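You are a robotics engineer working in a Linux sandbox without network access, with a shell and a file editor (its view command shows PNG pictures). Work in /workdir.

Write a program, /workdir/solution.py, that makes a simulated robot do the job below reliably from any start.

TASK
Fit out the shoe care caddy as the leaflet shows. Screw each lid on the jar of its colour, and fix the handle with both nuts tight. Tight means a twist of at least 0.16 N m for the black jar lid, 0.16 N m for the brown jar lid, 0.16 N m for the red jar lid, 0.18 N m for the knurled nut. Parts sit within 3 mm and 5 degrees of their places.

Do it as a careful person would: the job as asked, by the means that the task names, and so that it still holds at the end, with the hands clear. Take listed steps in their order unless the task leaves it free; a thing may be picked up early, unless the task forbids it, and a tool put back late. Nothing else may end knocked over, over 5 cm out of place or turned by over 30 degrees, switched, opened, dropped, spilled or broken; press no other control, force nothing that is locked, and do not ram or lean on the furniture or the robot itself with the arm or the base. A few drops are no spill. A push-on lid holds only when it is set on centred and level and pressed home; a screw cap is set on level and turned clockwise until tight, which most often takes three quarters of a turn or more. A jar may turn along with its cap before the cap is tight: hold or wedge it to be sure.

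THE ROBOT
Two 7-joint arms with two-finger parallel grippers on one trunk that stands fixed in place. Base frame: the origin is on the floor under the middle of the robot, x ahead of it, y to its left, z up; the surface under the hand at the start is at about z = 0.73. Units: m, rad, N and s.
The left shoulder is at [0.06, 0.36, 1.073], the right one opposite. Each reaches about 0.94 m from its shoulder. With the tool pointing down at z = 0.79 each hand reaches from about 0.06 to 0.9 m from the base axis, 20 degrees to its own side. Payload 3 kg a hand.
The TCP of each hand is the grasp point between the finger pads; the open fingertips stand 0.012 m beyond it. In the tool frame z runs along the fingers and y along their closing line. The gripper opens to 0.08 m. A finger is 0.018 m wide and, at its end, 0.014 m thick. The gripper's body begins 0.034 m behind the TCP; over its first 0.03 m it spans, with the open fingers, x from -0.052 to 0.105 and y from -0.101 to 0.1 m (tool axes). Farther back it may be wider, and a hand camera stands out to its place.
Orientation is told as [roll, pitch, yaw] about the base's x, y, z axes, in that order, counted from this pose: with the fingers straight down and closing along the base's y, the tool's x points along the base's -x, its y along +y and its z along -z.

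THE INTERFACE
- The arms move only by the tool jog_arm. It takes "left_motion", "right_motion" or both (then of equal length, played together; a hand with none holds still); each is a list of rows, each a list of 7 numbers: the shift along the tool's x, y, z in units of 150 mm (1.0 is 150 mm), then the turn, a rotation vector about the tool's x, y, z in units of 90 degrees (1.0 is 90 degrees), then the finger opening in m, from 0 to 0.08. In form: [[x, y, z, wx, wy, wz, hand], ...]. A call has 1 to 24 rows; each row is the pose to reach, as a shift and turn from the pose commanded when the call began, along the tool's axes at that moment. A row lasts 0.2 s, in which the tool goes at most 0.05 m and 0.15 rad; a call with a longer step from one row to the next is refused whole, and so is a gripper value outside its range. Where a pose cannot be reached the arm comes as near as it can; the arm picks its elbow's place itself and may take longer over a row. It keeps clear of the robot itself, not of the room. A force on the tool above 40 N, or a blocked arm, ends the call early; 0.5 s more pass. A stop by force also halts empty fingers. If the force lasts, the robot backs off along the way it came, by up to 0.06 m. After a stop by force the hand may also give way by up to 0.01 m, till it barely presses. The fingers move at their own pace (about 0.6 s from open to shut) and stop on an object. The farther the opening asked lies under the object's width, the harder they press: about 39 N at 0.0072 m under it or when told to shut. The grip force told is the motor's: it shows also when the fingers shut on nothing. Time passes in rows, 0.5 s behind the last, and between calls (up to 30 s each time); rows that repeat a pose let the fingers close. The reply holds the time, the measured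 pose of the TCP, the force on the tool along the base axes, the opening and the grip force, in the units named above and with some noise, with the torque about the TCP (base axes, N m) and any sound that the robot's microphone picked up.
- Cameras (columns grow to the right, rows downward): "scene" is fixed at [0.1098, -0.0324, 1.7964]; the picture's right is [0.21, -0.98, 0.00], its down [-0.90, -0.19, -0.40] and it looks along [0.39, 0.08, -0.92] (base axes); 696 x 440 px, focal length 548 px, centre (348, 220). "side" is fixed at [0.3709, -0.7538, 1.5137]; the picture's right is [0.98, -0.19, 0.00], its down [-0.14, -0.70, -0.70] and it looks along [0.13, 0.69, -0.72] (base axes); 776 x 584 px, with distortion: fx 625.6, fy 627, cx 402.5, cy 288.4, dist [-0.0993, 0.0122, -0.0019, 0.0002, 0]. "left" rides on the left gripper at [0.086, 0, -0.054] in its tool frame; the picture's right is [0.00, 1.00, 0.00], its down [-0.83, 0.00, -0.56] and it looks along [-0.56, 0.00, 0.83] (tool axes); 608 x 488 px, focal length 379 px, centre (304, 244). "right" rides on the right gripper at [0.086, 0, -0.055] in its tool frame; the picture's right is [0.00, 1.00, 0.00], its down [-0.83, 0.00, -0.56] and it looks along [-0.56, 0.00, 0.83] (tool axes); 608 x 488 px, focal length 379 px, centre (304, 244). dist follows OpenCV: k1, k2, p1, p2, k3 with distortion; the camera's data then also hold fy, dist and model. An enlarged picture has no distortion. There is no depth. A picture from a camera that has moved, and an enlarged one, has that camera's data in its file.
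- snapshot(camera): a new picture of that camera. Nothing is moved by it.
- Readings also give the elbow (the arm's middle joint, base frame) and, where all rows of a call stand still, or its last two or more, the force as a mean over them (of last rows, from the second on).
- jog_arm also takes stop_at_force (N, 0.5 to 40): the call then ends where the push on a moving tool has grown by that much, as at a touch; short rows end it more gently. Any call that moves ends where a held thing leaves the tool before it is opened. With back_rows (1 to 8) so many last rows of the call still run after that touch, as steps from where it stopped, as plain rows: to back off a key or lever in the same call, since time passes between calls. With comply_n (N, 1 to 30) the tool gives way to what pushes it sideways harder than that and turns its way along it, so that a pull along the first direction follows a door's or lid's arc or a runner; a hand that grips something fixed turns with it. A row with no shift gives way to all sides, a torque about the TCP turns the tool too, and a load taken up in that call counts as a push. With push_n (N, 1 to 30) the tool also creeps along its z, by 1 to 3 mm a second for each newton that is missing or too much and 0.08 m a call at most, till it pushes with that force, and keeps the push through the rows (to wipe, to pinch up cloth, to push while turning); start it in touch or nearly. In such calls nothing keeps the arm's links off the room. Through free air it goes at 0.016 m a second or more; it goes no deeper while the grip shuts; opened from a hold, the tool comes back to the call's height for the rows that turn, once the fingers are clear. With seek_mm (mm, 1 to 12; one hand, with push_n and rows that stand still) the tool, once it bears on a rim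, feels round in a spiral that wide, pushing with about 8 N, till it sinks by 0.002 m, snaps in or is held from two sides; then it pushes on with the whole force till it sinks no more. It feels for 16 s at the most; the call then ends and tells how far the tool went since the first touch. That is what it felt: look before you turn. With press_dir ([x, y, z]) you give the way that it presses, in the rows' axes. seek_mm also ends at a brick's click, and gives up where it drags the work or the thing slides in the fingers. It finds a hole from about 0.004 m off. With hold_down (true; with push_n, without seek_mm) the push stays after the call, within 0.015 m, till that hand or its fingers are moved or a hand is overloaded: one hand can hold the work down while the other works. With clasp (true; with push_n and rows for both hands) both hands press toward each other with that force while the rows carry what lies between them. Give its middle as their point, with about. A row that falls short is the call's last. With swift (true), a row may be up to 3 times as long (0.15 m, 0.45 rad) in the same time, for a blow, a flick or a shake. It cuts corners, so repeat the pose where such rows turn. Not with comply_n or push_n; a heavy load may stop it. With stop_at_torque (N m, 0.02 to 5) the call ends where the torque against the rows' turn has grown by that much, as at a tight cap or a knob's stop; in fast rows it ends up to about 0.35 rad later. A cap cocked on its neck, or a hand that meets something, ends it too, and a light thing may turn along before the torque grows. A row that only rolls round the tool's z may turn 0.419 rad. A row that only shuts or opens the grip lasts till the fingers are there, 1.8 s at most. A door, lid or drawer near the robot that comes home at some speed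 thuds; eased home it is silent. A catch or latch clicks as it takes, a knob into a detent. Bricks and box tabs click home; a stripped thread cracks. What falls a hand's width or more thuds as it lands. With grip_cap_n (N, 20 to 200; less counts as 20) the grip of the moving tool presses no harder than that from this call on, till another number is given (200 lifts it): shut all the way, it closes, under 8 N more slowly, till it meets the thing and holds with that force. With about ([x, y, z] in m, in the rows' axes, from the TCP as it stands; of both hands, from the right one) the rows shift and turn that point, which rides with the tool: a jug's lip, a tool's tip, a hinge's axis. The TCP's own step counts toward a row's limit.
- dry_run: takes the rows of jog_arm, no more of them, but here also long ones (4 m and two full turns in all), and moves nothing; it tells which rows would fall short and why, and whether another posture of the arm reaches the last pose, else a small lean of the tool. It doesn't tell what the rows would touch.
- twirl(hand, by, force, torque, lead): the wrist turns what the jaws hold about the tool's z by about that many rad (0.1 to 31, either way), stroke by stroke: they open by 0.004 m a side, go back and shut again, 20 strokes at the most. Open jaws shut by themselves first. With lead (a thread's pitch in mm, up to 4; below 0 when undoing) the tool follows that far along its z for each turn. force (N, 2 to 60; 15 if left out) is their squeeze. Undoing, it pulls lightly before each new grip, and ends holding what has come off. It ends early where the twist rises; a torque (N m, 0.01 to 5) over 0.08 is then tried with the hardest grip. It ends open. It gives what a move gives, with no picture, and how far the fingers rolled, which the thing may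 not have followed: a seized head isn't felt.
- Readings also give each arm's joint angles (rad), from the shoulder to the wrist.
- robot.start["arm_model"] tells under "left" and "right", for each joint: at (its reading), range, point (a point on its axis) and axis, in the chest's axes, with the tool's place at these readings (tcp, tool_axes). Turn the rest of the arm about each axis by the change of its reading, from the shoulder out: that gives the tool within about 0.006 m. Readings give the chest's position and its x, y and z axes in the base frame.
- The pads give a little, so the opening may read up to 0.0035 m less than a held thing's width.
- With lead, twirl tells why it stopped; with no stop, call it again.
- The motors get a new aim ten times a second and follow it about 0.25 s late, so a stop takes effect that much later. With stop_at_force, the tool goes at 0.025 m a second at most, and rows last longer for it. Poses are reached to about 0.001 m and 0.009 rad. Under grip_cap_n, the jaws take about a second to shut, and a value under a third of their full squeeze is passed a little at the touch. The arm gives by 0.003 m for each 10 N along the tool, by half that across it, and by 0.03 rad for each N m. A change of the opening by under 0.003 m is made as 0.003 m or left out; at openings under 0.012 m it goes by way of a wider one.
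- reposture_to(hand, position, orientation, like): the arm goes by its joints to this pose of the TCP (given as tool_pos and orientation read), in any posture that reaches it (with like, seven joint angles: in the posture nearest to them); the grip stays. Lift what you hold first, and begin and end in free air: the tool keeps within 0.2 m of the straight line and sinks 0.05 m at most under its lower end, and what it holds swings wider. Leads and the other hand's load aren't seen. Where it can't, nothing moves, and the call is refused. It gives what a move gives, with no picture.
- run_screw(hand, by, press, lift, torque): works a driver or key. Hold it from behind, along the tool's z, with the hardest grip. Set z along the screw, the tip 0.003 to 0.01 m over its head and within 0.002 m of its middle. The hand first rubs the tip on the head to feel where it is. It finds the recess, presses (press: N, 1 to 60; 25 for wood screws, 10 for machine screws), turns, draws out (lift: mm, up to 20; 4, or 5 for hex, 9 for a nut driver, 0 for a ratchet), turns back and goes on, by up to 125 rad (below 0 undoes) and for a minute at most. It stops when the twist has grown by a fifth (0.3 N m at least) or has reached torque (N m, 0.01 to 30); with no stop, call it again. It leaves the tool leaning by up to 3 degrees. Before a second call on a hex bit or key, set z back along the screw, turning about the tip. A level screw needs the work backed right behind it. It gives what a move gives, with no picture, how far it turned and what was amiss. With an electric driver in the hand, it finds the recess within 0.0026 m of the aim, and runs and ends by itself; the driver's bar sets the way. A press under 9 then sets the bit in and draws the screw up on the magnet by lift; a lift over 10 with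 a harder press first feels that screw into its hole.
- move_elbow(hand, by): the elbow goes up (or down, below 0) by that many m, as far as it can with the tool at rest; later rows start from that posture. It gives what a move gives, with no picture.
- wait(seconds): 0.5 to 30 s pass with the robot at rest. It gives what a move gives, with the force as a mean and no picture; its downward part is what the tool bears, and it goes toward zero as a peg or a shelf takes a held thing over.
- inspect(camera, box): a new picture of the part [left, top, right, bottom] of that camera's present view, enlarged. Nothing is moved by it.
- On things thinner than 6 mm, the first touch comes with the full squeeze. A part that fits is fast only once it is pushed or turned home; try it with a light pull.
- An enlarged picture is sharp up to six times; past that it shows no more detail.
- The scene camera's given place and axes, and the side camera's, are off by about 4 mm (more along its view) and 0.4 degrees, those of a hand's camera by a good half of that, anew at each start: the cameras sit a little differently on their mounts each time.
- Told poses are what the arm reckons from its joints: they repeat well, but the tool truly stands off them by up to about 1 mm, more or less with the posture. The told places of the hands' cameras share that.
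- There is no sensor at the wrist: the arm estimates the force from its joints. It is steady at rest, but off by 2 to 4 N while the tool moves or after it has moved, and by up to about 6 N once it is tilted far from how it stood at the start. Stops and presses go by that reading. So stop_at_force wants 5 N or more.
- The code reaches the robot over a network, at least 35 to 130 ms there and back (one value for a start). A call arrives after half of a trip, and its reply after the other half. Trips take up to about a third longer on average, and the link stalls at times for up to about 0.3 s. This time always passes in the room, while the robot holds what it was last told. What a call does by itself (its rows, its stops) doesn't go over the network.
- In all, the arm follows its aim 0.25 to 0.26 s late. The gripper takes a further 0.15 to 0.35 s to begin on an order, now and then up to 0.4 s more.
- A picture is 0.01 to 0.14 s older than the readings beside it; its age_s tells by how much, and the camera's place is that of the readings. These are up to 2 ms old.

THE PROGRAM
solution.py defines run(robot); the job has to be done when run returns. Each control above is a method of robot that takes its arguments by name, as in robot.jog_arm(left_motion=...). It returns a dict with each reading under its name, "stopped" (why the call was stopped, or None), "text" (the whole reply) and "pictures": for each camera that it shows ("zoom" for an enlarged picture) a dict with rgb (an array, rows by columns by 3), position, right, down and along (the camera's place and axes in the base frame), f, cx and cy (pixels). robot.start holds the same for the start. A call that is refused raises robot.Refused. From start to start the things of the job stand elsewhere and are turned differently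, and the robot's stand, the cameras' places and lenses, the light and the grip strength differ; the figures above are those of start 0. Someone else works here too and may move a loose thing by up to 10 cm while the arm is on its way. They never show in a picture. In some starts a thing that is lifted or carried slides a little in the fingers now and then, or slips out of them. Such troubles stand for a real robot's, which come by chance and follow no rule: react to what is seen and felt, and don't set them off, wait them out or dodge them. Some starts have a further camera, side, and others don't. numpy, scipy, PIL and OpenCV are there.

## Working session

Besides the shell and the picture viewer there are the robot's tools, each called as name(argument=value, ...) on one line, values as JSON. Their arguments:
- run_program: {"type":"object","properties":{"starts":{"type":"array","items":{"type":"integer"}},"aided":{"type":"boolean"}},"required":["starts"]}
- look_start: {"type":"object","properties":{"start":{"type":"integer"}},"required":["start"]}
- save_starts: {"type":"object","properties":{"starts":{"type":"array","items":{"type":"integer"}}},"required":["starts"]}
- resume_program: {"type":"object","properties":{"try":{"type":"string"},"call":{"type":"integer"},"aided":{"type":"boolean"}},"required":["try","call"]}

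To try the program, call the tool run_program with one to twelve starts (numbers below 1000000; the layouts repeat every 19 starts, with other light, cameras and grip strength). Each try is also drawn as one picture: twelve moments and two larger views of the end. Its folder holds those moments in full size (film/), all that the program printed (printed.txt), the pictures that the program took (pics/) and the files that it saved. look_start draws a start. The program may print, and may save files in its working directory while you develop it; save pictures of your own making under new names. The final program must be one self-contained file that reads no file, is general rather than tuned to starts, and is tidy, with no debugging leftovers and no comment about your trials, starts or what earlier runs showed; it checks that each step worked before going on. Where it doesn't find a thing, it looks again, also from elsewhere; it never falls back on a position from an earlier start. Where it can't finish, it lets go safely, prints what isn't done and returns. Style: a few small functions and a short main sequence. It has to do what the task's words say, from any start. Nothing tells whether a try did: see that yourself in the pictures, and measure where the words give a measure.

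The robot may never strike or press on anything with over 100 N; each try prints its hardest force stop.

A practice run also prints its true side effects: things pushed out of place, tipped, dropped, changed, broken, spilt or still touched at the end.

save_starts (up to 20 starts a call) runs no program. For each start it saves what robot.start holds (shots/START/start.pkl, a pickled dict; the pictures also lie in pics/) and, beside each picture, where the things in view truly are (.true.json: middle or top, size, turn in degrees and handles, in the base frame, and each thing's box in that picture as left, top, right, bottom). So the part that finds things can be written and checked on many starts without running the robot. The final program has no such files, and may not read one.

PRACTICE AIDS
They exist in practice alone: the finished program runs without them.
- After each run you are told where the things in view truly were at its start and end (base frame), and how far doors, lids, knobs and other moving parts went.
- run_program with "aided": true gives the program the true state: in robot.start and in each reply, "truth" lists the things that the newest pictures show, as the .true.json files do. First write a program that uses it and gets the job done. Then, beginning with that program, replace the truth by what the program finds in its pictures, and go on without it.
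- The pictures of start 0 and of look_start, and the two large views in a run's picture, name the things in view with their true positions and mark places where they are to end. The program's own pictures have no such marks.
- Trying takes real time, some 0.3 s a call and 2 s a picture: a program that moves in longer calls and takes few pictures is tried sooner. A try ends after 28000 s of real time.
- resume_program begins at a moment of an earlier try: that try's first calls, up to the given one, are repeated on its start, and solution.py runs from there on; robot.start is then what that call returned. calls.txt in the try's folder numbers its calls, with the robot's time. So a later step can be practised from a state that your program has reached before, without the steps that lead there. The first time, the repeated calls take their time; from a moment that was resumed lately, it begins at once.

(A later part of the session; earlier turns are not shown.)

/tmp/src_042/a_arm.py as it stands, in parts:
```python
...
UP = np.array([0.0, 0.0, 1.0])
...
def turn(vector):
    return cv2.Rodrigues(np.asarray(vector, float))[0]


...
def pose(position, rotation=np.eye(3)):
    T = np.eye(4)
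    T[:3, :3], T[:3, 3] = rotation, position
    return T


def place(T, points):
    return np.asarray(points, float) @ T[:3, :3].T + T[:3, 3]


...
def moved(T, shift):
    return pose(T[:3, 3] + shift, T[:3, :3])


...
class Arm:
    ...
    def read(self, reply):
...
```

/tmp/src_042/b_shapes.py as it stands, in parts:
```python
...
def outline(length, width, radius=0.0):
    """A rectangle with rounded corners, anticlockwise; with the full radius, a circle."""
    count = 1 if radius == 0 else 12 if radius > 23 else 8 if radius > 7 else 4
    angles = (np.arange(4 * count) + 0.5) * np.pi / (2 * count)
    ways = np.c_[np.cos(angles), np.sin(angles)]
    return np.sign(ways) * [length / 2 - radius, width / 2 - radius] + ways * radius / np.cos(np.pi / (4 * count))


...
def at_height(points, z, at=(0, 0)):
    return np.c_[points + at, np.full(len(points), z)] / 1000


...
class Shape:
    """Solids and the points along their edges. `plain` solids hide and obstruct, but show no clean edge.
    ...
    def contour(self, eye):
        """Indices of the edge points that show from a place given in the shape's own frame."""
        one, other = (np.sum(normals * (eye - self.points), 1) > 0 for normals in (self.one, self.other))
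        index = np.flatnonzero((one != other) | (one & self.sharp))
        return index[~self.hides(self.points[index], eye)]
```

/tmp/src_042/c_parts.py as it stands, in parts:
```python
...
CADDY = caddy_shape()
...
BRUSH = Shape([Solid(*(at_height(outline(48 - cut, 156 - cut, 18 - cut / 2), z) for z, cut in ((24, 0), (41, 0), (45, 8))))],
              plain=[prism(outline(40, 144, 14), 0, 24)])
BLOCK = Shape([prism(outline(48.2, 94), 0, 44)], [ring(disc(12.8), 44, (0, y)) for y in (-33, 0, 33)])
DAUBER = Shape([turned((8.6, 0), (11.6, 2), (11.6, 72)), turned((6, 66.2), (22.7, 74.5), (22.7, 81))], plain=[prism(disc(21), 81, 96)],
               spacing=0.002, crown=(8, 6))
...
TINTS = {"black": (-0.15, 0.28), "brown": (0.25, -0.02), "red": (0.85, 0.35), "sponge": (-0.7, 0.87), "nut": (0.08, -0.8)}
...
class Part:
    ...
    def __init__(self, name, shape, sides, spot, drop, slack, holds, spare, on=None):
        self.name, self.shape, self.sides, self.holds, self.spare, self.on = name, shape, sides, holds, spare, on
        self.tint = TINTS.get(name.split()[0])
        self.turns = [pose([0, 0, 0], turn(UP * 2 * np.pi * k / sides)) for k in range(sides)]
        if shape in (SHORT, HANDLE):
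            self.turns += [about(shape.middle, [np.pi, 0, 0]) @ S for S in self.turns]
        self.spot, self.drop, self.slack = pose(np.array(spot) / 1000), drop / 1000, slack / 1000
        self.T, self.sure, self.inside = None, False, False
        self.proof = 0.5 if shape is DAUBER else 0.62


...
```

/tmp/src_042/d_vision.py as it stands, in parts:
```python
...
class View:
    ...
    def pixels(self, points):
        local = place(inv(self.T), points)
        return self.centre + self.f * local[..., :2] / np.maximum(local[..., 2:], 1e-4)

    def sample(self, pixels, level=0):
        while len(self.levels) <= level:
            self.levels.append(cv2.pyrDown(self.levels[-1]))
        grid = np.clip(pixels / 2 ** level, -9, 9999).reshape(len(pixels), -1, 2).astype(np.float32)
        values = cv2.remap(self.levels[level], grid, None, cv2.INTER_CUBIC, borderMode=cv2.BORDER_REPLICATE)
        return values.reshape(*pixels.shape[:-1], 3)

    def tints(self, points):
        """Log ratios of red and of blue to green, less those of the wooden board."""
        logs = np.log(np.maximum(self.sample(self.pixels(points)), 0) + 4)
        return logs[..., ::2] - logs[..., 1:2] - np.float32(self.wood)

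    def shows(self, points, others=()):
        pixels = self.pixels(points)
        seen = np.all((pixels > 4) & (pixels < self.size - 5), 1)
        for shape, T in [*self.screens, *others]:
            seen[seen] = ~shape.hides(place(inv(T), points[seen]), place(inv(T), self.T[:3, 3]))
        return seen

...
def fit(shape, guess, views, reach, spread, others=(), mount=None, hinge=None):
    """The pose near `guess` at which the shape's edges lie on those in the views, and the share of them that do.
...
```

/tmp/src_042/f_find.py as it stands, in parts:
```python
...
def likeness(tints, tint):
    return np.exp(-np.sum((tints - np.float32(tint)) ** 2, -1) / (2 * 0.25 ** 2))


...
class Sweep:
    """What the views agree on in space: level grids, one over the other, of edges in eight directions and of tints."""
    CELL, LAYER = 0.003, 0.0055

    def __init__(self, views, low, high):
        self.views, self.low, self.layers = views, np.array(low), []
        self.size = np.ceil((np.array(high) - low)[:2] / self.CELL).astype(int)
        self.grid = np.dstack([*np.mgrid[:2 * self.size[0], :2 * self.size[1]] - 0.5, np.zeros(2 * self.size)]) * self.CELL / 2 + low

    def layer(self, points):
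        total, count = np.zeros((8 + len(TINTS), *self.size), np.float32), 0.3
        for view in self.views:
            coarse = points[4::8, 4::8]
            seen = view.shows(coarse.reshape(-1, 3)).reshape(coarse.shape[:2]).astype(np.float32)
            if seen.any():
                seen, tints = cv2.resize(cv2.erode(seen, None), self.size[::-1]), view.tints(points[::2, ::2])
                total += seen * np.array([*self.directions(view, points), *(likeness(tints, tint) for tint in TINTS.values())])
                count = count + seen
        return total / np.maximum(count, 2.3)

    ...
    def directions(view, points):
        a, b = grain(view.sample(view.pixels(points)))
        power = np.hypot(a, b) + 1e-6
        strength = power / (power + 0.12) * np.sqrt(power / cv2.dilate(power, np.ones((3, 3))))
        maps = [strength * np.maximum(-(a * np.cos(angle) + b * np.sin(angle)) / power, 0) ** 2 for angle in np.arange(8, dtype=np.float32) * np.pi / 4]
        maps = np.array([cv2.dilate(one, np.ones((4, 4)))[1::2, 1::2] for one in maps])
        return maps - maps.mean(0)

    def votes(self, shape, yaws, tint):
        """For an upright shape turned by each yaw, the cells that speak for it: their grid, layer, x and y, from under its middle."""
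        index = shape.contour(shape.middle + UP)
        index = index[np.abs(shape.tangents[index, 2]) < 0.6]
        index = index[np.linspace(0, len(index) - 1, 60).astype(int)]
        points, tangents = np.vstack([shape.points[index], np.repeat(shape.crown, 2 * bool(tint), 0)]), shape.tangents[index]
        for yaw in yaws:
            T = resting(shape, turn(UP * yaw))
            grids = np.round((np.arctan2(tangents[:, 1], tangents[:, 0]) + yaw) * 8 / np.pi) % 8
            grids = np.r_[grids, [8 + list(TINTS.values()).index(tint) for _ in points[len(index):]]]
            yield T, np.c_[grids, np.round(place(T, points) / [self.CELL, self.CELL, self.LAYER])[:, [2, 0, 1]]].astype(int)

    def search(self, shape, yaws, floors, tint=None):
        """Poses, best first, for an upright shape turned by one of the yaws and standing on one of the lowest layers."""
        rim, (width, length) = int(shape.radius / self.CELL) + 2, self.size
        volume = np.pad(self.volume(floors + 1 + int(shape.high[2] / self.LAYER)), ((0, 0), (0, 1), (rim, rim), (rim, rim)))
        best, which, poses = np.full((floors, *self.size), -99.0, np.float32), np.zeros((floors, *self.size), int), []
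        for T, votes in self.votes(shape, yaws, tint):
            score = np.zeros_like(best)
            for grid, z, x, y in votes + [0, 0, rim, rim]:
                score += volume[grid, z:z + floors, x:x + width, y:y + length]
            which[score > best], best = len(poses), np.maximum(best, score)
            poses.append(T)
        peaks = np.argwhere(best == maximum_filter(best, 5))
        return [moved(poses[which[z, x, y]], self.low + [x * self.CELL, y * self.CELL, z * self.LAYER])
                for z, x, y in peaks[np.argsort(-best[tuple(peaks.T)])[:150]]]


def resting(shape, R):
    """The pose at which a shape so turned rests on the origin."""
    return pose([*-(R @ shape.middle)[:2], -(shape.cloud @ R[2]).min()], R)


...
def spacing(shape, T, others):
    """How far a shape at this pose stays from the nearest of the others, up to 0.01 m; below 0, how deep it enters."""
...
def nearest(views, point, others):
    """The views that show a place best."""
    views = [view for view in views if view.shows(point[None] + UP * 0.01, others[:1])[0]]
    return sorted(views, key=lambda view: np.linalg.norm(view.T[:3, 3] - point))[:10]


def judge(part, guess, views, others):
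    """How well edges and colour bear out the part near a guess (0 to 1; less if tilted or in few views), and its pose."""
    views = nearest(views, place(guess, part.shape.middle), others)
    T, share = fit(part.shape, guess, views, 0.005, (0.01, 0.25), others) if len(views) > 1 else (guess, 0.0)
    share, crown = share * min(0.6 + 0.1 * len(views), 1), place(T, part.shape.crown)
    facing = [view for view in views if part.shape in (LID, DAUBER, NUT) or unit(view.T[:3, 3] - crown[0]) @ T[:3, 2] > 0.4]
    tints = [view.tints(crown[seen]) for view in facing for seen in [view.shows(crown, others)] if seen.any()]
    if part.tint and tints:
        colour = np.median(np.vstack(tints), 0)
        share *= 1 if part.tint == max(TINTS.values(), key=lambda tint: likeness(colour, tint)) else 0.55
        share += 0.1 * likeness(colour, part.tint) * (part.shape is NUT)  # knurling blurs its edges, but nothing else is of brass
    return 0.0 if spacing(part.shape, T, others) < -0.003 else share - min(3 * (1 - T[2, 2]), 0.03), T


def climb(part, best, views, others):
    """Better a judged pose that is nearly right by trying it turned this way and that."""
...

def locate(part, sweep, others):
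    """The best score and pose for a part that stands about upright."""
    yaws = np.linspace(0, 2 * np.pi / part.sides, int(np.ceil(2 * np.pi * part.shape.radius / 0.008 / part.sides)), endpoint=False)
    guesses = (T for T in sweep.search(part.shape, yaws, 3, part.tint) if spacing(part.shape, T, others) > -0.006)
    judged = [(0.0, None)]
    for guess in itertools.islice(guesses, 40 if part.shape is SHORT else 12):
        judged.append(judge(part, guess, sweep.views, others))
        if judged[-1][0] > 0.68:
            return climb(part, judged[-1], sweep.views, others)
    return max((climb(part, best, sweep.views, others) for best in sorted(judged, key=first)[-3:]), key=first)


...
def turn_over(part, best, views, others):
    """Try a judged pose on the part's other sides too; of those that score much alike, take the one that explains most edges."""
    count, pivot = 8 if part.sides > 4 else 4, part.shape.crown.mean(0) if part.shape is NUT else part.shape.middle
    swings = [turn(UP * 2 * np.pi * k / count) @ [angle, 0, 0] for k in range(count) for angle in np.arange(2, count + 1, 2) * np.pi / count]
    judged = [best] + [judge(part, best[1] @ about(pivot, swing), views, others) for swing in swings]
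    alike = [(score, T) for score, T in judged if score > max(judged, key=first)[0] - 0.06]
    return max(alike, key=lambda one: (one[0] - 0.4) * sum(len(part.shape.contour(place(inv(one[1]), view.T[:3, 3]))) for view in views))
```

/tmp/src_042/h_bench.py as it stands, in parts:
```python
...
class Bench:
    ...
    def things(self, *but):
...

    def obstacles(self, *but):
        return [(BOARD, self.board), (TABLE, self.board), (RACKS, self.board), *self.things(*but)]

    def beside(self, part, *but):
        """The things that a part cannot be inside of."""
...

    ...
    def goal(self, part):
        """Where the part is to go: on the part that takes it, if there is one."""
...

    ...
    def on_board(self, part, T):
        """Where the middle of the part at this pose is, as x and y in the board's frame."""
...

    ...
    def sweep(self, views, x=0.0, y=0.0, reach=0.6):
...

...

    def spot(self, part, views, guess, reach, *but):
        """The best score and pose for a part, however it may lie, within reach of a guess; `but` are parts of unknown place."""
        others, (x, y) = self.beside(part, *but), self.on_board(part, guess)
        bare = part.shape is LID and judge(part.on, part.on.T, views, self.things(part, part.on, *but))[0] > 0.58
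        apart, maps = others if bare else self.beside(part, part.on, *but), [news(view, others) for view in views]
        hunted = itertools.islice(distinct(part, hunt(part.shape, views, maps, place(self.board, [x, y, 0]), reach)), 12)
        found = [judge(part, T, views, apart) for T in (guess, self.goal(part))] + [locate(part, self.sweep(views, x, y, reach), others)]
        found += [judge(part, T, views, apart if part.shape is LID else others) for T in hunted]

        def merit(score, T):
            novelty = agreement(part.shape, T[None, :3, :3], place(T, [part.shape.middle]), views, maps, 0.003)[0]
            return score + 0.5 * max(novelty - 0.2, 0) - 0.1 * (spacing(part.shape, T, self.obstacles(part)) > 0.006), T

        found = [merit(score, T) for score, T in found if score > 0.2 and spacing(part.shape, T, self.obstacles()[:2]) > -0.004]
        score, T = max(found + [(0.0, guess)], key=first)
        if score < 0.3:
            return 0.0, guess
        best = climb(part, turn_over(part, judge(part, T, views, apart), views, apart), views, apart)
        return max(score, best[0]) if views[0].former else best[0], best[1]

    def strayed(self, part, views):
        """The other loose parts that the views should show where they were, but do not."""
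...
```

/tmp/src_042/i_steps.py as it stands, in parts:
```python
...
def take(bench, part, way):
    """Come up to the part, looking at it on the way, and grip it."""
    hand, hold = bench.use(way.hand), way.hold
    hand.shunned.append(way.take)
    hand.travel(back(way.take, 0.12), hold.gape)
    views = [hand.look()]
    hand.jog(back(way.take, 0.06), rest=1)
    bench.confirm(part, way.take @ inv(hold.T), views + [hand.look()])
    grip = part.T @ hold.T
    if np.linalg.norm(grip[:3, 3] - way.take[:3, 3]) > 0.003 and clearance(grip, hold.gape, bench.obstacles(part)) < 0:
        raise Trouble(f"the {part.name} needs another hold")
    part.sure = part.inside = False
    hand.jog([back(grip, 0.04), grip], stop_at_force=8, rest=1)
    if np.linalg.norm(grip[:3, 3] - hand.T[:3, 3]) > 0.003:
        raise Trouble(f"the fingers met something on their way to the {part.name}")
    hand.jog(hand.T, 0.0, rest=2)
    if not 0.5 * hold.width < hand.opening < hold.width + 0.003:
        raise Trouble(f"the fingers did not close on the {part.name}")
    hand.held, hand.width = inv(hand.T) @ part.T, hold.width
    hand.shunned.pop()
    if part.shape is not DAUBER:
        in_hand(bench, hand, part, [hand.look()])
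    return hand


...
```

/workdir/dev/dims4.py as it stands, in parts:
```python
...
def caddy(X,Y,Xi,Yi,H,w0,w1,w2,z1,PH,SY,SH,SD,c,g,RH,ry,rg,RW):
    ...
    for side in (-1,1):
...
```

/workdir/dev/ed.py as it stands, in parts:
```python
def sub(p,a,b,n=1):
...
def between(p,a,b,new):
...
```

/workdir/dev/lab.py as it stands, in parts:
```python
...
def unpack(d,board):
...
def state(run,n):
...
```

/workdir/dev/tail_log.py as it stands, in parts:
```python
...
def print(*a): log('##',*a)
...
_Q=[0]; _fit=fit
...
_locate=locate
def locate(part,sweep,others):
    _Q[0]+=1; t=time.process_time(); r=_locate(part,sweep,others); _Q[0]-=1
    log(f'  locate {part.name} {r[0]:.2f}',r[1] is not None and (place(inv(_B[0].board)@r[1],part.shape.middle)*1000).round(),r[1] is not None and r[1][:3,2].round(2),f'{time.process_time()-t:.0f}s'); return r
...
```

View /tmp/p.png

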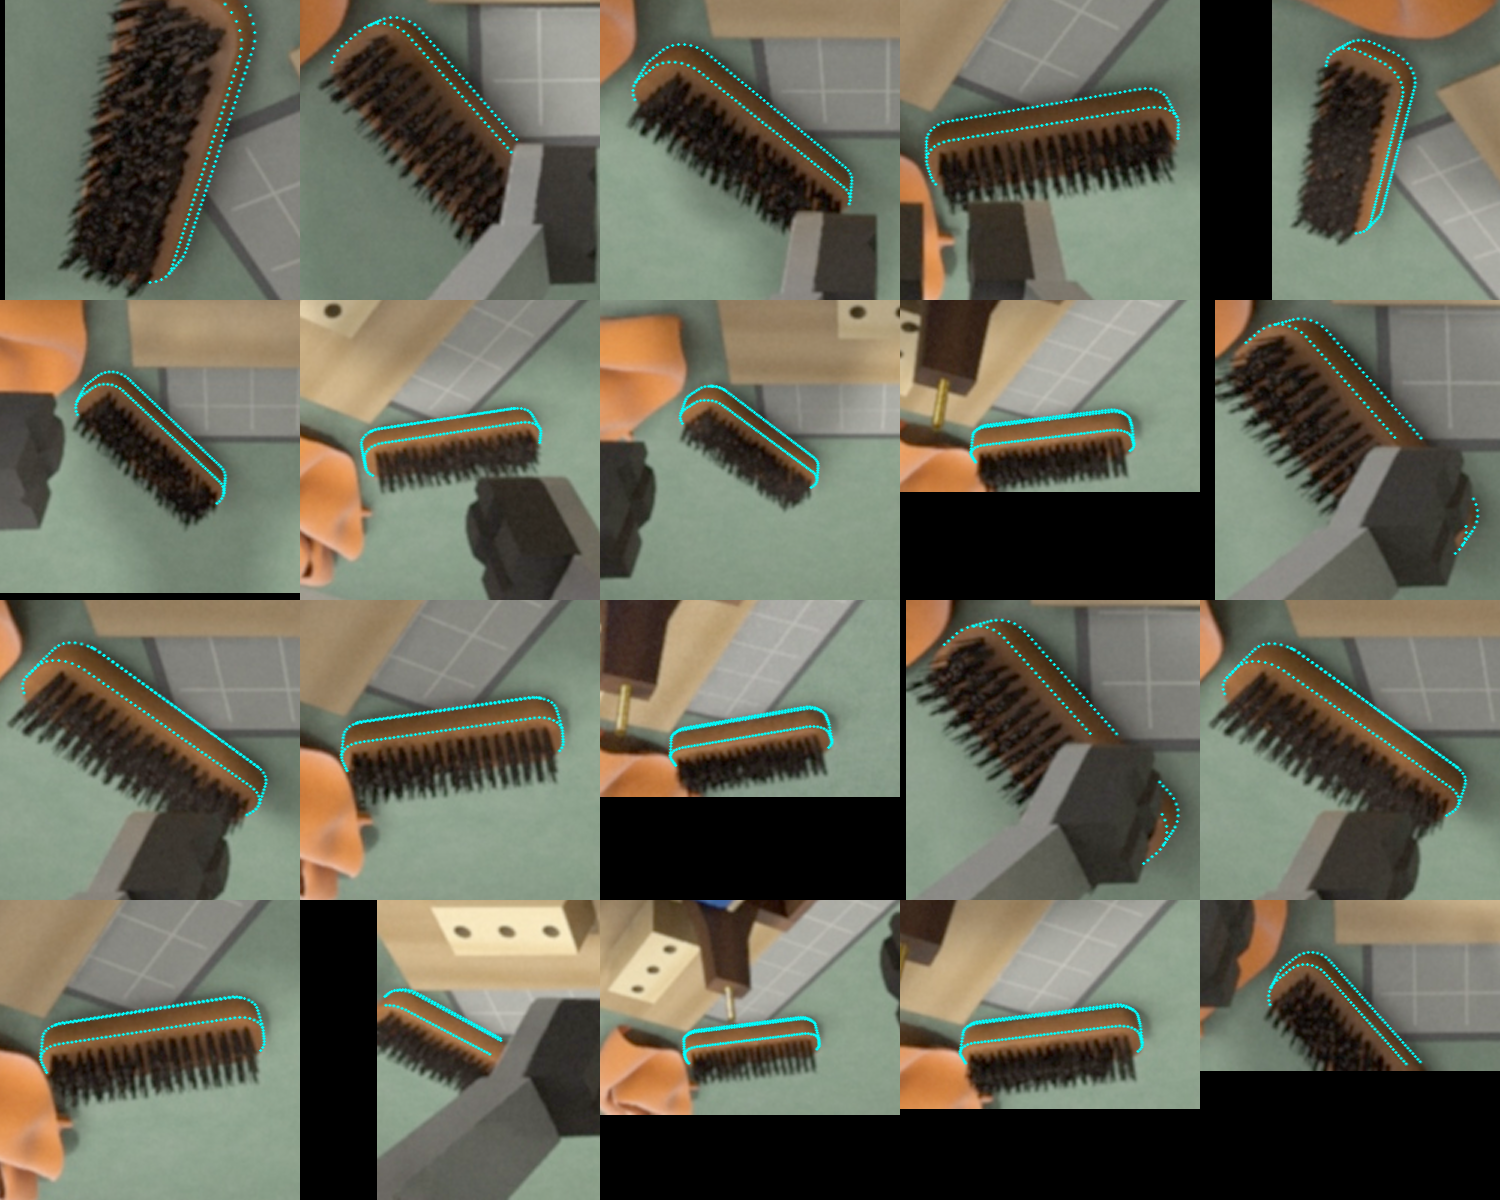

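```bash
cd /workdir/dev; export PYTHONPATH=.:$PYTHONPATH OMP_NUM_THREADS=1; ls *.py | tr '\n' ' '; python3 - <<'E'
from ed import *
between('f_find.py','    def votes(self, shape, yaws, tint):','        for T, votes in self.votes','''    def votes(self, shape, yaws, tint, lying):
        """For a shape so lying and turned by each yaw, the cells that speak for it: their grid, layer, x and y, from under its middle."""
        index = shape.contour(shape.middle + lying[2])
        index = index[np.abs(shape.tangents[index] @ lying[2]) < 0.6]
        index = index[np.linspace(0, len(index) - 1, 60).astype(int)]
        points, tangents = np.vstack([shape.points[index], np.repeat(shape.crown, 2 * bool(tint), 0)]), shape.tangents[index] @ lying.T
        for yaw in yaws:
            T = resting(shape, turn(UP * yaw) @ lying)
            grids = np.round((np.arctan2(tangents[:, 1], tangents[:, 0]) + yaw) * 8 / np.pi) % 8
            grids = np.r_[grids, [8 + list(TINTS.values()).index(tint) for _ in points[len(index):]]]
            yield T, np.c_[grids, np.round(place(T, points) / [self.CELL, self.CELL, self.LAYER])[:, [2, 0, 1]]].astype(int)

    def search(self, shape, yaws, floors, tint=None, lying=np.eye(3)):
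        """Poses, best first, for a shape so lying, turned by one of the yaws and resting on one of the lowest layers."""
        rim, (width, length) = int(shape.radius / self.CELL) + 2, self.size
        volume = self.volume(floors + 1 + int(np.ptp(shape.cloud @ lying[2]) / self.LAYER))
        volume = np.pad(volume, ((0, 0), (0, 1), (rim, rim), (rim, rim)))
        best, which, poses = np.full((floors, *self.size), -99.0, np.float32), np.zeros((floors, *self.size), int), []
''')
sub('f_find.py','self.votes(shape, yaws, tint):','self.votes(shape, yaws, tint, lying):')
E
cat > t_b128b.py <<'E'
from lab import *
b=state('042_start128',598); d=glob.glob('/workdir/runs/042_start128')[0]
def load(n): at,vs=pickle.load(open(f'{d}/st/views_{n}.pkl','rb')); return at,[unpack(v,b.board) for v in vs]
brush=b.parts[11]; others=b.beside(brush)
for n,reach in ((628,.14),(659,1),(674,.25),(807,1),(822,.14)):
    at,vs=load(n); t=time.time(); sw=b.sweep(vs,.134,-.291,reach); yaws=np.linspace(0,np.pi,34,endpoint=False)
    G=sw.search(BRUSH,yaws,3,None,turn([0,np.pi,0]))
    hit=[k for k,T in enumerate(G) if np.linalg.norm(place(T,BRUSH.middle)-[.75,-.386,.752])<.015]
    print(n,hit,[round(judge(brush,G[k],vs,others)[0],2) for k in hit[:3]],[round(judge(brush,T,vs,others)[0],2) for T in G[:12]],f'{time.time()-t:.0f}s')
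E
python3 t_b128b.py
```

```text
ba.py ba_caddy.py ba_caddy2.py ba_caddy3.py board.py dims.py dims2.py dims3.py dims4.py dims5.py dims6.py ed.py fing.py geo.py grid.py lab.py lib0.py lsq.py mount.py mount2.py new_find.py pics.py sheet.py slides.py spread.py t1.py t_arch.py t_b128.py t_caddy.py t_cal.py t_case.py t_close.py t_col.py t_crown.py t_fall.py t_find.py t_find2.py t_find3.py t_find4.py t_held.py t_held2.py t_held3.py t_held4.py t_held5.py t_ik.py t_iou.py t_n122.py t_nut.py t_nut2.py t_nuts.py t_plan.py t_room.py t_route.py t_show.py t_spot.py t_surv.py tail_cal.py tail_data.py tail_drop.py tail_log.py tail_skip.py tail_stop.py tail_survey.py tail_sv2.py tail_tight.py tail_x0.py tail_x1.py tail_x2.py tail_x3.py 628 [4] [np.float64(0.75)] [np.float64(0.47), np.float64(0.5), np.float64(0.52), np.float64(0.26), np.float64(0.75), np.float64(0.41), np.float64(0.32), np.float64(0.32), np.float64(0.31), np.float64(0.45), np.float64(0.32), np.float64(0.32)] 4s
659 [97] [np.float64(0.78)] [0.0, 0.0, 0.0, 0.0, np.float64(0.45), 0.0, 0.0, 0.0, np.float64(0.45), 0.0, 0.0, np.float64(0.37)] 14s
674 [22] [np.float64(0.71)] [0.0, np.float64(0.37), 0.0, 0.0, np.float64(0.49), np.float64(0.39), np.float64(0.5), 0.0, np.float64(0.46), np.float64(0.47), 0.0, 0.0] 4s
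807 [24] [np.float64(0.74)] [0.0, 0.0, 0.0, np.float64(0.43), np.float64(0.53), np.float64(0.53), np.float64(0.43), np.float64(0.44), 0.0, 0.0, 0.0, 0.0] 8s
822 [7] [np.float64(0.66)] [np.float64(0.5), np.float64(0.48), np.float64(0.26), np.float64(0.56), np.float64(0.32), np.float64(0.51), np.float64(0.33), np.float64(0.66), np.float64(0.26), np.float64(0.42), np.float64(0.3), np.float64(0.29)] 4s
```

```bash
cd /workdir/dev; export PYTHONPATH=.:$PYTHONPATH OMP_NUM_THREADS=1; cat > t_bcol.py <<'E'
from lab import *
def colours(T,vs,others,board):
    out=[]
    wood=place(board,np.mgrid[-0.2:0.1:0.02,-0.38:0.38:0.02,0:1].reshape(3,-1).T)
    ref=np.median(np.vstack([v.sample(v.pixels(wood[v.shows(wood,others)])) for v in vs if v.shows(wood,others).any()])[:,1])
    side=np.vstack([np.linspace(a,b_,6) for a,b_ in zip(at_height(outline(48,156,18),33),np.roll(at_height(outline(48,156,18),33),1,0))])
    top=np.mgrid[-.012:.0121:.008,-.06:.061:.01,0:1].reshape(3,-1).T
    for name,P in (('side',side),('top',top+[0,0,.045]),('bristle',top+[0,0,0])):
        P=place(T,P); t=[np.c_[v.tints(P[s]),v.sample(v.pixels(P[s]))[:,1]/ref] for v in vs for s in [v.shows(P,others+[(BRUSH,T)])] if s.any()]
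        if t: t=np.vstack(t); out.append(f'{name} {np.median(t,0).round(2)} +-{np.median(abs(t-np.median(t,0)),0).round(2)}')
    return ' | '.join(out)
b=state('042_start128',598); d=glob.glob('/workdir/runs/042_start128')[0]
def load(d,n,b): at,vs=pickle.load(open(f'{d}/st/views_{n}.pkl','rb')); return at,[unpack(v,b.board) for v in vs]
brush=b.parts[11]; others=b.things(brush);  R=turn(UP*np.radians(39+90))@turn([0,np.pi,0]); T=pose(np.array([.7505,-.386,.753])-R@BRUSH.middle,R)
for n in (628,659,822): print(n,colours(T,load(d,n,b)[1],others,b.board))
for d in sorted(glob.glob('/workdir/runs/04[12]*')):
    ns=sorted(int(os.path.basename(f)[:-4]) for f in glob.glob(d+'/st/[0-9]*.pkl')); b=state(os.path.basename(d),[n for n in ns if n>=70][0] if 0 else [n for n in ns if n>75][0])
    vn=sorted(int(f.split('_')[-1][:-4]) for f in glob.glob(d+'/st/views_*.pkl'))[:2]; vs=sum((load(d,n,b)[1] for n in vn),[])
    br=b.parts[11]; print(os.path.basename(d),colours(br.T,vs,b.things(br),b.board))
E
python3 t_bcol.py
```

```text
628 side [ 0.25 -0.23  0.31] +-[0.08 0.13 0.07] | bristle [0.02 0.14 0.11] +-[0.22 0.11 0.06]
659 side [ 0.27 -0.26  0.45] +-[0.08 0.13 0.1 ] | bristle [-0.09  0.18  0.19] +-[0.15 0.05 0.08]
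822 side [ 0.22 -0.23  0.33] +-[0.09 0.14 0.07] | bristle [0.01 0.14 0.12] +-[0.19 0.07 0.07]
041_start117 side [ 0.24 -0.16  0.52] +-[0.07 0.12 0.12] | top [ 0.28 -0.22  0.79] +-[0.02 0.05 0.12]
041_start118 side [ 0.26 -0.25  0.47] +-[0.1  0.16 0.1 ] | top [ 0.28 -0.27  0.78] +-[0.02 0.05 0.13]
041_start119 side [ 0.2  -0.2   0.62] +-[0.05 0.09 0.16] | top [ 0.23 -0.1   0.84] +-[0.02 0.05 0.08]
041_start120 side [ 0.21 -0.18  0.55] +-[0.07 0.11 0.13] | top [ 0.21 -0.08  0.91] +-[0.03 0.08 0.07]
041_start121 side [ 0.21 -0.18  0.55] +-[0.06 0.1  0.12] | top [ 0.23 -0.13  0.87] +-[0.02 0.06 0.11]
041_start122 side [ 0.21 -0.2   0.64] +-[0.07 0.11 0.16] | top [ 0.22 -0.09  0.92] +-[0.02 0.05 0.06]
042_start123 side [ 0.19 -0.18  0.5 ] +-[0.06 0.1  0.12] | top [ 0.25 -0.14  0.85] +-[0.02 0.07 0.12]
042_start124 side [ 0.23 -0.21  0.52] +-[0.07 0.12 0.12] | top [ 0.21 -0.09  0.99] +-[0.04 0.09 0.07]
042_start125 side [ 0.24 -0.21  0.53] +-[0.11 0.17 0.11] | top [ 0.23 -0.16  0.95] +-[0.02 0.07 0.07]
042_start126 side [ 0.2  -0.18  0.56] +-[0.06 0.09 0.13] | top [ 0.24 -0.14  0.85] +-[0.02 0.06 0.12]
042_start127 side [ 0.23 -0.21  0.56] +-[0.06 0.09 0.11] | top [ 0.24 -0.13  0.87] +-[0.02 0.06 0.07]
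042_start128 side [ 0.24 -0.21  0.5 ] +-[0.09 0.17 0.1 ] | top [ 0.28 -0.24  0.82] +-[0.02 0.05 0.09]
042_start132 side [ 0.2  -0.17  0.49] +-[0.04 0.07 0.09] | top [ 0.25 -0.1   0.69] +-[0.02 0.07 0.1 ]
042_start141 side [ 0.2  -0.22  0.64] +-[0.07 0.12 0.13] | top [ 0.23 -0.09  0.9 ] +-[0.03 0.06 0.08]
```

```bash
cd /workdir/dev; export PYTHONPATH=.:$PYTHONPATH OMP_NUM_THREADS=1; python3 - <<'E'
from ed import *
sub('c_parts.py','''BLOCK = Shape(''','''BRISTLES = np.mgrid[-10:11:20, -60:61:10, 8:9].reshape(3, -1).T / 1000
BLOCK = Shape(''')
sub('c_parts.py','''        self.T, self.sure, self.inside = None, False, False
''','''        self.T, self.origin, self.sure, self.inside = None, None, False, False
''')
sub('d_vision.py','''    def shows(self, points, others=()):''','''    def darkness(self, points):
        """How dark the picture is at these points, from 0 to 1."""
        return np.exp(-(self.sample(self.pixels(points)).mean(-1) / (0.4 * self.levels[0][::8, ::8].mean())) ** 2)

    def shows(self, points, others=()):''')
sub('f_find.py','of edges in eight directions and of tints."""','of edges in eight directions, of darkness and of tints."""')
sub('f_find.py','np.zeros((8 + len(TINTS), *self.size), np.float32), 0.3','np.zeros((9 + len(TINTS), *self.size), np.float32), 0.3')
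sub('f_find.py','''                total += seen * np.array([*self.directions(view, points), *(likeness(tints, tint) for tint in TINTS.values())])
''','''                total += seen * np.array([*self.directions(view, points), view.darkness(points[::2, ::2]),
                                          *(likeness(tints, tint) for tint in TINTS.values())])
''')
sub('f_find.py','''        points, tangents = np.vstack([shape.points[index], np.repeat(shape.crown, 2 * bool(tint), 0)]), shape.tangents[index] @ lying.T
''','''        marks = np.repeat(shape.crown, 2 * bool(tint), 0) if lying[2, 2] > 0.5 else BRISTLES
        points, tangents = np.vstack([shape.points[index], marks]), shape.tangents[index] @ lying.T
''')
sub('f_find.py','''[8 + list(TINTS.values()).index(tint) for _ in points[len(index):]]]''','''np.full(len(marks), 8 + [None, *TINTS.values()].index(tint))]''')
sub('f_find.py','''    return 0.0 if spacing(part.shape, T, others) < -0.003''','''    if part.shape is BRUSH and T[2, 2] < 0.7 and views:
        share *= 1 if np.median([view.darkness(place(T, BRISTLES)) for view in views]) > 0.3 else 0.55
    return 0.0 if spacing(part.shape, T, others) < -0.003''')
sub('f_find.py','''def locate(part, sweep, others):
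    """The best score and pose for a part that stands about upright."""''','''def locate(part, sweep, others, roll=0.0):
    """The best score and pose for a part that stands about upright, or for the brush rolled over by this angle."""''')
sub('f_find.py','sweep.search(part.shape, yaws, 3, part.tint)','sweep.search(part.shape, yaws, 3, part.tint, turn([0, roll, 0]))')
sub('h_bench.py','''        found = [judge(part, T, views, apart) for T in (guess, self.goal(part))] + [locate(part, self.sweep(views, x, y, reach), others)]
''','''        sweep, rolls = self.sweep(views, x, y, reach), np.arange(4 if part.shape is BRUSH else 1) * np.pi / 2
        found = [judge(part, T, views, apart) for T in (guess, self.goal(part))] + [locate(part, sweep, others, roll) for roll in rolls]
''')
s=open('tail_log.py').read()
s=s.replace("def locate(part,sweep,others):\n    _Q[0]+=1; t=time.process_time(); r=_locate(part,sweep,others)","def locate(part,sweep,others,*a):\n    _Q[0]+=1; t=time.process_time(); r=_locate(part,sweep,others,*a)")
open('tail_log.py','w').write(s)
E
cat > t_b128b.py <<'E'
from lab import *
b=state('042_start128',598); d=glob.glob('/workdir/runs/042_start128')[0]
def load(n): at,vs=pickle.load(open(f'{d}/st/views_{n}.pkl','rb')); return at,[unpack(v,b.board) for v in vs]
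brush=b.parts[11]; others=b.beside(brush); old=sum((load(n)[1] for n in (22,37,55,70)),[])
for n,reach in ((628,.14),(659,1),(674,.25),(807,1),(822,.14),(840,1),(777,1)):
    at,vs=load(n); t=time.time(); sw=b.sweep(vs,.134,-.291,reach); yaws=np.linspace(0,np.pi,34,endpoint=False)
    G=[T for T in sw.search(BRUSH,yaws,3,None,turn([0,np.pi,0])) if spacing(BRUSH,T,others)>-.006]
    hit=[k for k,T in enumerate(G) if np.linalg.norm(place(T,BRUSH.middle)-[.75,-.386,.752])<.015]
    J=[judge(brush,T,vs,others) for T in G[:12]]
    print(n,hit,np.round([j[0] for j in J],2),'old',np.round([judge(brush,j[1],old,others[:1])[0] for j in J],2),'dark',np.round([np.median([v.darkness(place(j[1],BRISTLES)) for v in nearest(vs,j[1][:3,3],others)] or [0]) for j in J[:5]],2),f'{time.time()-t:.0f}s')
E
python3 t_b128b.py
```

```text
628 [0] [0.59 0.24 0.14 0.23 0.15 0.16 0.15 0.26 0.18 0.25 0.13 0.27] old [0.16 0.14 0.12 0.14 0.13 0.12 0.09 0.19 0.15 0.2  0.15 0.19] dark [0.92 0.31 0.29 0.07 0.13] 8s
659 [0] [ 0.78 -0.03 -0.03  0.13  0.23 -0.03  0.23  0.2   0.43  0.19  0.26  0.4 ] old [0.18 0.15 0.15 0.16 0.26 0.14 0.26 0.16 0.24 0.21 0.27 0.23] dark [0.79 0.   0.   0.   0.  ] 19s
674 [0] [0.56 0.28 0.25 0.17 0.14 0.26 0.31 0.13 0.19 0.18 0.15 0.16] old [0.16 0.13 0.14 0.15 0.14 0.15 0.14 0.11 0.15 0.11 0.12 0.11] dark [0.81 0.42 0.45 0.02 0.  ] 7s
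807 [0] [0.78 0.25 0.28 0.19 0.21 0.28 0.19 0.22 0.23 0.21 0.2  0.26] old [0.16 0.2  0.22 0.23 0.21 0.22 0.24 0.26 0.23 0.22 0.23 0.3 ] dark [0.69 0.   0.   0.25 0.27] 12s
822 [0] [0.66 0.26 0.34 0.28 0.16 0.22 0.26 0.19 0.13 0.13 0.25 0.29] old [0.18 0.15 0.16 0.15 0.12 0.15 0.19 0.16 0.12 0.14 0.21 0.14] dark [0.89 0.31 0.33 0.02 0.05] 8s
840 [] [ 0.2   0.2   0.44 -0.03 -0.03 -0.03  0.19  0.   -0.03  0.24  0.22 -0.03] old [0.25 0.22 0.19 0.21 0.23 0.26 0.18 0.16 0.09 0.22 0.22 0.11] dark [0.   0.21 0.25 0.9  0.91] 10s
777 [31] [0.25 0.25 0.25 0.26 0.24 0.26 0.24 0.23 0.25 0.18 0.19 0.2 ] old [0.24 0.24 0.2  0.22 0.21 0.23 0.23 0.24 0.22 0.19 0.18 0.34] dark [0. 0. 0. 0. 0.] 14s
```

```bash
cd /workdir/dev; export PYTHONPATH=.:$PYTHONPATH OMP_NUM_THREADS=1; python3 - <<'E'
from ed import *
sub('h_bench.py','''    def spot(self, part, views, guess, reach, *but):''','''    def fixture(self, part, score, T):
        """Whether the survey's views bear a pose out about as well, although the part was elsewhere then."""
        return (part.origin is not None and np.linalg.norm(place(T, part.shape.middle) - part.origin) > 2 * part.shape.radius
                and judge(part, T, self.right.surveyed + self.left.surveyed, [(CADDY, self.board)])[0] > score - 0.1)

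    def spot(self, part, views, guess, reach, *but):''')
sub('h_bench.py','''        found = [merit(score, T) for score, T in found if score > 0.2 and spacing(part.shape, T, self.obstacles()[:2]) > -0.004]
        score, T = max(found + [(0.0, guess)], key=first)
        if score < 0.3:
            return 0.0, guess
        best = climb(part, turn_over(part, judge(part, T, views, apart), views, apart), views, apart)
        return max(score, best[0]) if views[0].former else best[0], best[1]
''','''        found = [merit(score, T) for score, T in found
                 if score > 0.2 and spacing(part.shape, T, self.obstacles()[:2]) > -0.004 and not self.fixture(part, score, T)]
        score, T = max(found + [(0.0, guess)], key=first)
        if score < 0.3:
            return 0.0, guess
        best = climb(part, turn_over(part, judge(part, T, views, apart), views, apart), views, apart)
        return 0.0 if self.fixture(part, *best) else max(score, best[0]) if views[0].former else best[0], best[1]
''')
sub('i_steps.py','''    hand.shunned.pop()
    if part.shape is not DAUBER:
''','''    hand.shunned.pop()
    if part.origin is None:
        part.origin = place(part.T, part.shape.middle)
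    if part.shape is not DAUBER:
''')
E
cat > t_b128c.py <<'E'
from lab import *
b=state('042_start128',598); d=glob.glob('/workdir/runs/042_start128')[0]
def load(n): at,vs=pickle.load(open(f'{d}/st/views_{n}.pkl','rb')); return at,[unpack(v,b.board) for v in vs]
brush=b.parts[11]; brush.origin=place(brush.T,BRUSH.middle); b.right.surveyed=load(22)[1]+load(37)[1]; b.left.surveyed=load(55)[1]+load(70)[1]
def one(c):
    n,reach,g=c; at,vs=load(n); t=time.time()
    if at=='again':
        for v,f in zip(vs,b.right.surveyed if n==659 else b.left.surveyed): v.former=f
    guess=moved(brush.T,place(b.board,[*g,.03])-place(brush.T,BRUSH.middle))
    s,T=b.spot(brush,vs,guess,reach); return f'{n} {s:.2f} {(b.on_board(brush,T)*1000).round()} {place(T,BRUSH.middle)[2]:.3f} {T[:3,2].round(2)} {time.time()-t:.0f}s'
if __name__=='__main__':
    import multiprocessing as mp
    g=(.134,-.291)
    print(*mp.Pool(2).map(one,[(628,.14,g),(659,1,g),(674,.25,g),(708,1,g),(822,.14,g),(840,1,g),(855,.14,(.252,.308)),(744,1,g),(777,1,g)],1),sep='\n')
E
time python3 t_b128c.py
```

```text
628 0.74 [ 183. -378.] 0.751 [-0.06  0.05 -1.  ] 39s
659 0.78 [ 182. -376.] 0.753 [-0.01  0.02 -1.  ] 61s
674 0.35 [ 129. -253.] 0.758 [0.04 0.01 1.  ] 44s
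708 0.00 [ 134. -291.] 0.771 [0.14 0.   0.99] 49s
822 0.54 [ 172. -370.] 0.756 [ 0.32 -0.32 -0.89] 42s
840 0.00 [ 134. -291.] 0.771 [0.14 0.   0.99] 33s
855 0.35 [258. 424.] 0.782 [ 0.12  0.08 -0.99] 33s
744 0.53 [-94.  64.] 0.763 [0.01 0.01 1.  ] 41s
777 0.58 [ 31. -46.] 0.774 [0.06 0.   1.  ] 45s
real	3m25.241s
user	6m13.186s
sys	0m4.387s
```

```bash
cd /workdir/dev; export PYTHONPATH=.:$PYTHONPATH OMP_NUM_THREADS=1; cat > t_b128d.py <<'E'
from lab import *
b=state('042_start128',598); d=glob.glob('/workdir/runs/042_start128')[0]
def load(n): at,vs=pickle.load(open(f'{d}/st/views_{n}.pkl','rb')); return at,[unpack(v,b.board) for v in vs]
brush=b.parts[11]; others=b.beside(brush)
def f(s,T): return f'{s:.2f} {(b.on_board(brush,T)*1000).round()} {place(T,BRUSH.middle)[2]:.4f} {T[:3,2].round(2)} yaw {np.degrees(np.arctan2(T[1,1],T[0,1]))%180:.0f} sp {spacing(BRUSH,T,b.obstacles()[:2])*1000:.1f}'
for n,reach in ((628,.14),(674,.25),(822,.14)):
    at,vs=load(n); sw=b.sweep(vs,.134,-.291,reach); yaws=np.linspace(0,np.pi,34,endpoint=False)
    G=sw.search(BRUSH,yaws,3,None,turn([0,np.pi,0]))[0]; print(n,'guess',f(0,G)); j=judge(brush,G,vs,others); print('  judge',f(*j)); print('  again',f(*judge(brush,j[1],vs,others)))
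    print('  firm',f(*fit(BRUSH,G,nearest(vs,G[:3,3],others),.005,(.005,.005,.003,.02,.02,.05),others)[::-1]))
    l=locate(brush,sw,others,np.pi); print('  locate',f(*l)); t=turn_over(brush,judge(brush,l[1],vs,others),vs,others); print('  turn_over',f(*t)); print('  climb',f(*climb(brush,t,vs,others)))
E
python3 t_b128d.py
```

```text
628 guess 0.00 [ 180. -374.] 0.7529 [-0.  0. -1.] yaw 37 sp -0.1
  judge 0.59 [ 181. -375.] 0.7535 [-0.02  0.01 -1.  ] yaw 37 sp -0.2
  again 0.65 [ 181. -375.] 0.7550 [-0.01 -0.03 -1.  ] yaw 38 sp -0.1
  firm 0.61 [ 181. -375.] 0.7535 [-0.01  0.   -1.  ] yaw 37 sp 0.2
  locate 0.73 [ 182. -377.] 0.7537 [ 0.01 -0.02 -1.  ] yaw 39 sp -0.1
  turn_over 0.74 [ 183. -378.] 0.7512 [-0.06  0.05 -1.  ] yaw 39 sp -4.2
  climb 0.74 [ 183. -378.] 0.7512 [-0.06  0.05 -1.  ] yaw 39 sp -4.2
674 guess 0.00 [ 175. -373.] 0.7529 [-0.  0. -1.] yaw 48 sp -0.1
  judge 0.56 [ 180. -374.] 0.7525 [-0.    0.01 -1.  ] yaw 44 sp -0.8
  again 0.57 [ 182. -376.] 0.7515 [-0.02 -0.02 -1.  ] yaw 40 sp -3.4
  firm 0.65 [ 180. -374.] 0.7525 [-0.    0.01 -1.  ] yaw 45 sp -0.8
  locate 0.62 [ 179. -374.] 0.7483 [ 0.35 -0.37 -0.86] yaw 41 sp -13.3
  turn_over 0.62 [ 179. -374.] 0.7483 [ 0.35 -0.39 -0.85] yaw 40 sp -13.1
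  climb 0.62 [ 179. -374.] 0.7483 [ 0.35 -0.39 -0.85] yaw 40 sp -13.1
822 guess 0.00 [ 180. -374.] 0.7529 [-0.  0. -1.] yaw 37 sp -0.1
  judge 0.66 [ 181. -375.] 0.7548 [-0.03 -0.01 -1.  ] yaw 38 sp -0.6
  again 0.74 [ 182. -377.] 0.7536 [ 0.01 -0.02 -1.  ] yaw 39 sp 0.1
  firm 0.67 [ 181. -375.] 0.7546 [-0.02 -0.02 -1.  ] yaw 38 sp -0.1
  locate 0.58 [ 181. -375.] 0.7504 [-0.06 -0.05 -1.  ] yaw 38 sp -8.3
  turn_over 0.62 [ 181. -375.] 0.7512 [-0.12 -0.02 -0.99] yaw 38 sp -9.9
  climb 0.62 [ 181. -375.] 0.7512 [-0.12 -0.02 -0.99] yaw 38 sp -9.9
```

```bash
cd /workdir/dev; export PYTHONPATH=.:$PYTHONPATH OMP_NUM_THREADS=1; python3 - <<'E'
from ed import *
sub('f_find.py','''    return 0.0 if spacing(part.shape, T, others) < -0.003 else share - min(3 * (1 - T[2, 2]), 0.03), T
''','''    sunk = others[0][1][2, 3] - 0.013 - place(T, part.shape.cloud)[:, 2].min()
    return 0.0 if spacing(part.shape, T, others) < -0.003 else share - min(3 * (1 - T[2, 2]), 0.03) - 25 * max(sunk, 0), T
''')
sub('f_find.py','''    """How well edges and colour bear out the part near a guess (0 to 1; less if tilted or in few views), and its pose."""''',
'''    """How well edges and colour bear out the part near a guess (0 to 1), and its pose. The first of the `others` is the caddy.

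    A pose counts less if it is tilted, sunk into the table or in few views."""''')
E
python3 t_b128d.py; cat t_fall.py | head -50
```

```text
628 guess 0.00 [ 180. -374.] 0.7529 [-0.  0. -1.] yaw 37 sp -0.1
  judge 0.59 [ 181. -375.] 0.7535 [-0.02  0.01 -1.  ] yaw 37 sp -0.2
  again 0.65 [ 181. -375.] 0.7550 [-0.01 -0.03 -1.  ] yaw 38 sp -0.1
  firm 0.61 [ 181. -375.] 0.7535 [-0.01  0.   -1.  ] yaw 37 sp 0.2
  locate 0.73 [ 182. -377.] 0.7537 [ 0.01 -0.02 -1.  ] yaw 39 sp -0.1
  turn_over 0.69 [ 183. -378.] 0.7512 [-0.06  0.05 -1.  ] yaw 39 sp -4.2
  climb 0.69 [ 183. -378.] 0.7512 [-0.06  0.05 -1.  ] yaw 39 sp -4.2
674 guess 0.00 [ 175. -373.] 0.7529 [-0.  0. -1.] yaw 48 sp -0.1
  judge 0.56 [ 180. -374.] 0.7525 [-0.    0.01 -1.  ] yaw 44 sp -0.8
  again 0.54 [ 182. -376.] 0.7515 [-0.02 -0.02 -1.  ] yaw 40 sp -3.4
  firm 0.65 [ 180. -374.] 0.7525 [-0.    0.01 -1.  ] yaw 45 sp -0.8
  locate 0.46 [ 154. -396.] 0.7558 [-0.05 -0.   -1.  ] yaw 36 sp -0.6
  turn_over 0.41 [ 154. -395.] 0.7564 [-0.1  -0.04 -0.99] yaw 32 sp -4.1
  climb 0.41 [ 154. -395.] 0.7568 [-0.1  -0.05 -0.99] yaw 32 sp -3.8
822 guess 0.00 [ 180. -374.] 0.7529 [-0.  0. -1.] yaw 37 sp -0.1
  judge 0.66 [ 181. -375.] 0.7548 [-0.03 -0.01 -1.  ] yaw 38 sp -0.6
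  again 0.74 [ 182. -377.] 0.7536 [ 0.01 -0.02 -1.  ] yaw 39 sp 0.1
  firm 0.67 [ 181. -375.] 0.7546 [-0.02 -0.02 -1.  ] yaw 38 sp -0.1
  locate 0.49 [ 180. -375.] 0.7494 [-0.02 -0.02 -1.  ] yaw 38 sp -5.6
  turn_over 0.43 [ 181. -375.] 0.7504 [-0.06 -0.05 -1.  ] yaw 38 sp -8.3
  climb 0.67 [ 182. -376.] 0.7542 [-0.04  0.   -1.  ] yaw 38 sp -0.9
from lab import *
def lay(b,p,x,y,R,z=0): p.T=b.board@pose([x,y,z])@resting(p.shape,R); p.sure=True; p.inside=False
def show(tag,b,p):
    t=time.time(); w,step=route(b,p); s=f'{tag}: {step} {time.time()-t:.0f}s'
    if w.hand:
        s+=f' {w.hand.side} cost={w.cost:.1f} width={w.hold.width} lean={np.degrees(np.arccos(-w.take[2,2])):.0f} tipz={(place(w.take,[0,0,TIP])[2]-b.board[2,3])*1000:.1f}'
        if step=='stand': s+=f' putlean={np.degrees(np.arccos(-w.put[2,2])):.0f}'
        if step=='pass':
            t=time.time(); other=[h for h in b.hands if h is not w.hand][0]; o,T=handover(b,p,w.hand,inv(w.hold.T),w.hold.width,endings(b,p,other))
            s+=f' -> {o.cost:.1f} giver z {T[:3,2].round(2)} taker z {o.take[:3,2].round(2)} room {clearance(o.take,o.hold.gape,body(T,w.hold.width+.007))*1000:.0f} {time.time()-t:.0f}s'
    else: t=time.time(); r=roomier(b,p); s+=f' drag {None if r is None else (r*1000).round()} {time.time()-t:.0f}s'
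    print(s,flush=True)
RX,RY,RZ=(lambda a:turn([np.radians(a),0,0])),(lambda a:turn([0,np.radians(a),0])),(lambda a:turn([0,0,np.radians(a)]))
if __name__=='__main__':
  if sys.argv[1]=='a':
    b=state('028_start44',123); p=b.parts[2]
    for tag,a in dict(board=(-.12,0,RZ(20)@RX(90)),board2=(-.11,-.15,RZ(70)@RX(90)),caddy=(-.031,-.02,RZ(90)@RX(90),.008),caddyend=(-.031,-.09,RZ(90)@RX(90),.008),lean=(-.04,-.05,RZ(90)@RX(50),.008),back=(.035,-.04,RZ(90)@RX(90),.008),end=(-.12,0,RZ(20)@RY(90))).items():
        lay(b,p,*a); show('short '+tag,b,p)
    b=state('028_start44',70); p=b.parts[0]
    for tag,a in dict(board=(-.11,0,RY(90),.013),caddy=(-.025,0,RY(90),.008),caddy2=(-.025,0,RY(-90),.008),lean=(-.045,0,RY(-50),.008),top=(0,0,RZ(40)@RY(90),.04)).items():
        lay(b,p,*a); show('long '+tag,b,p)
  elif sys.argv[1]=='b':
    b=state('028_start44',191); p=b.parts[5]
    for tag,a in dict(side=(-.12,0,RZ(20)@RX(90)),side2=(-.12,.0,RZ(110)@RX(90)),upside=(-.12,0,RX(180))).items():
        lay(b,p,*a); show('jar '+tag,b,p)
    b=state('028_start44',538); p=b.parts[8]
    lay(b,p,-.12,0,RX(180)); show('lid upside',b,p)
  else:
    b=state('028_start44',1027); p=b.parts[14]
    lay(b,p,-.12,0,RZ(30)@RX(85)); show('dauber lying',b,p)
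    b=state('028_start44',1189); p=b.parts[18]
    lay(b,p,-.12,0,RX(180)); show('nut upside',b,p)
    for a in (0,90,180,270): lay(b,p,-.232,.306,RZ(a)@RY(-47),-.011); show(f'nut tilted {a}',b,p)
    b=state('028_start44',945); p=b.parts[11]
    lay(b,p,-.125,0,RY(90)); show('brush side',b,p)
def show2(b,p,tag):
    t=time.time(); w,step=route(b,p); s=f'{tag}: {step} {time.time()-t:.0f}s'
    if w.hand:
        s+=f' {w.hand.side} cost={w.cost:.1f} hold={w.hold.cost:.2f} width={w.hold.width} lean={np.degrees(np.arccos(-w.take[2,2])):.0f} yaw={heading(w.take):.1f} z={w.take[:3,2].round(2)}'
        if step=='stand':
            t=time.time(); held=inv(w.hold.T)
            for k,spot in enumerate(standing_spots(b,p,held)):
                put=easiest(w.hand,landings(b,p,moved(spot,UP*.002),Hold(0,w.hold.T,w.hold.width,w.hold.width)),w.hold.width+.006,b.obstacles(p),w.take)[1]
                if put is not None: s+=f' -> #{k} at {(b.on_board(p,spot)*1000).round()} tilt {np.degrees(tilt(spot)):.0f} tool z {put[:3,2].round(2)} camz {put[2,0]:.2f} {time.time()-t:.0f}s'; break
            else: s+=' NO PUT'
    else: t=time.time(); r=roomier(b,p); s+=f' drag {None if r is None else (r*1000).round()} {time.time()-t:.0f}s'
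    print(s,flush=True)
```

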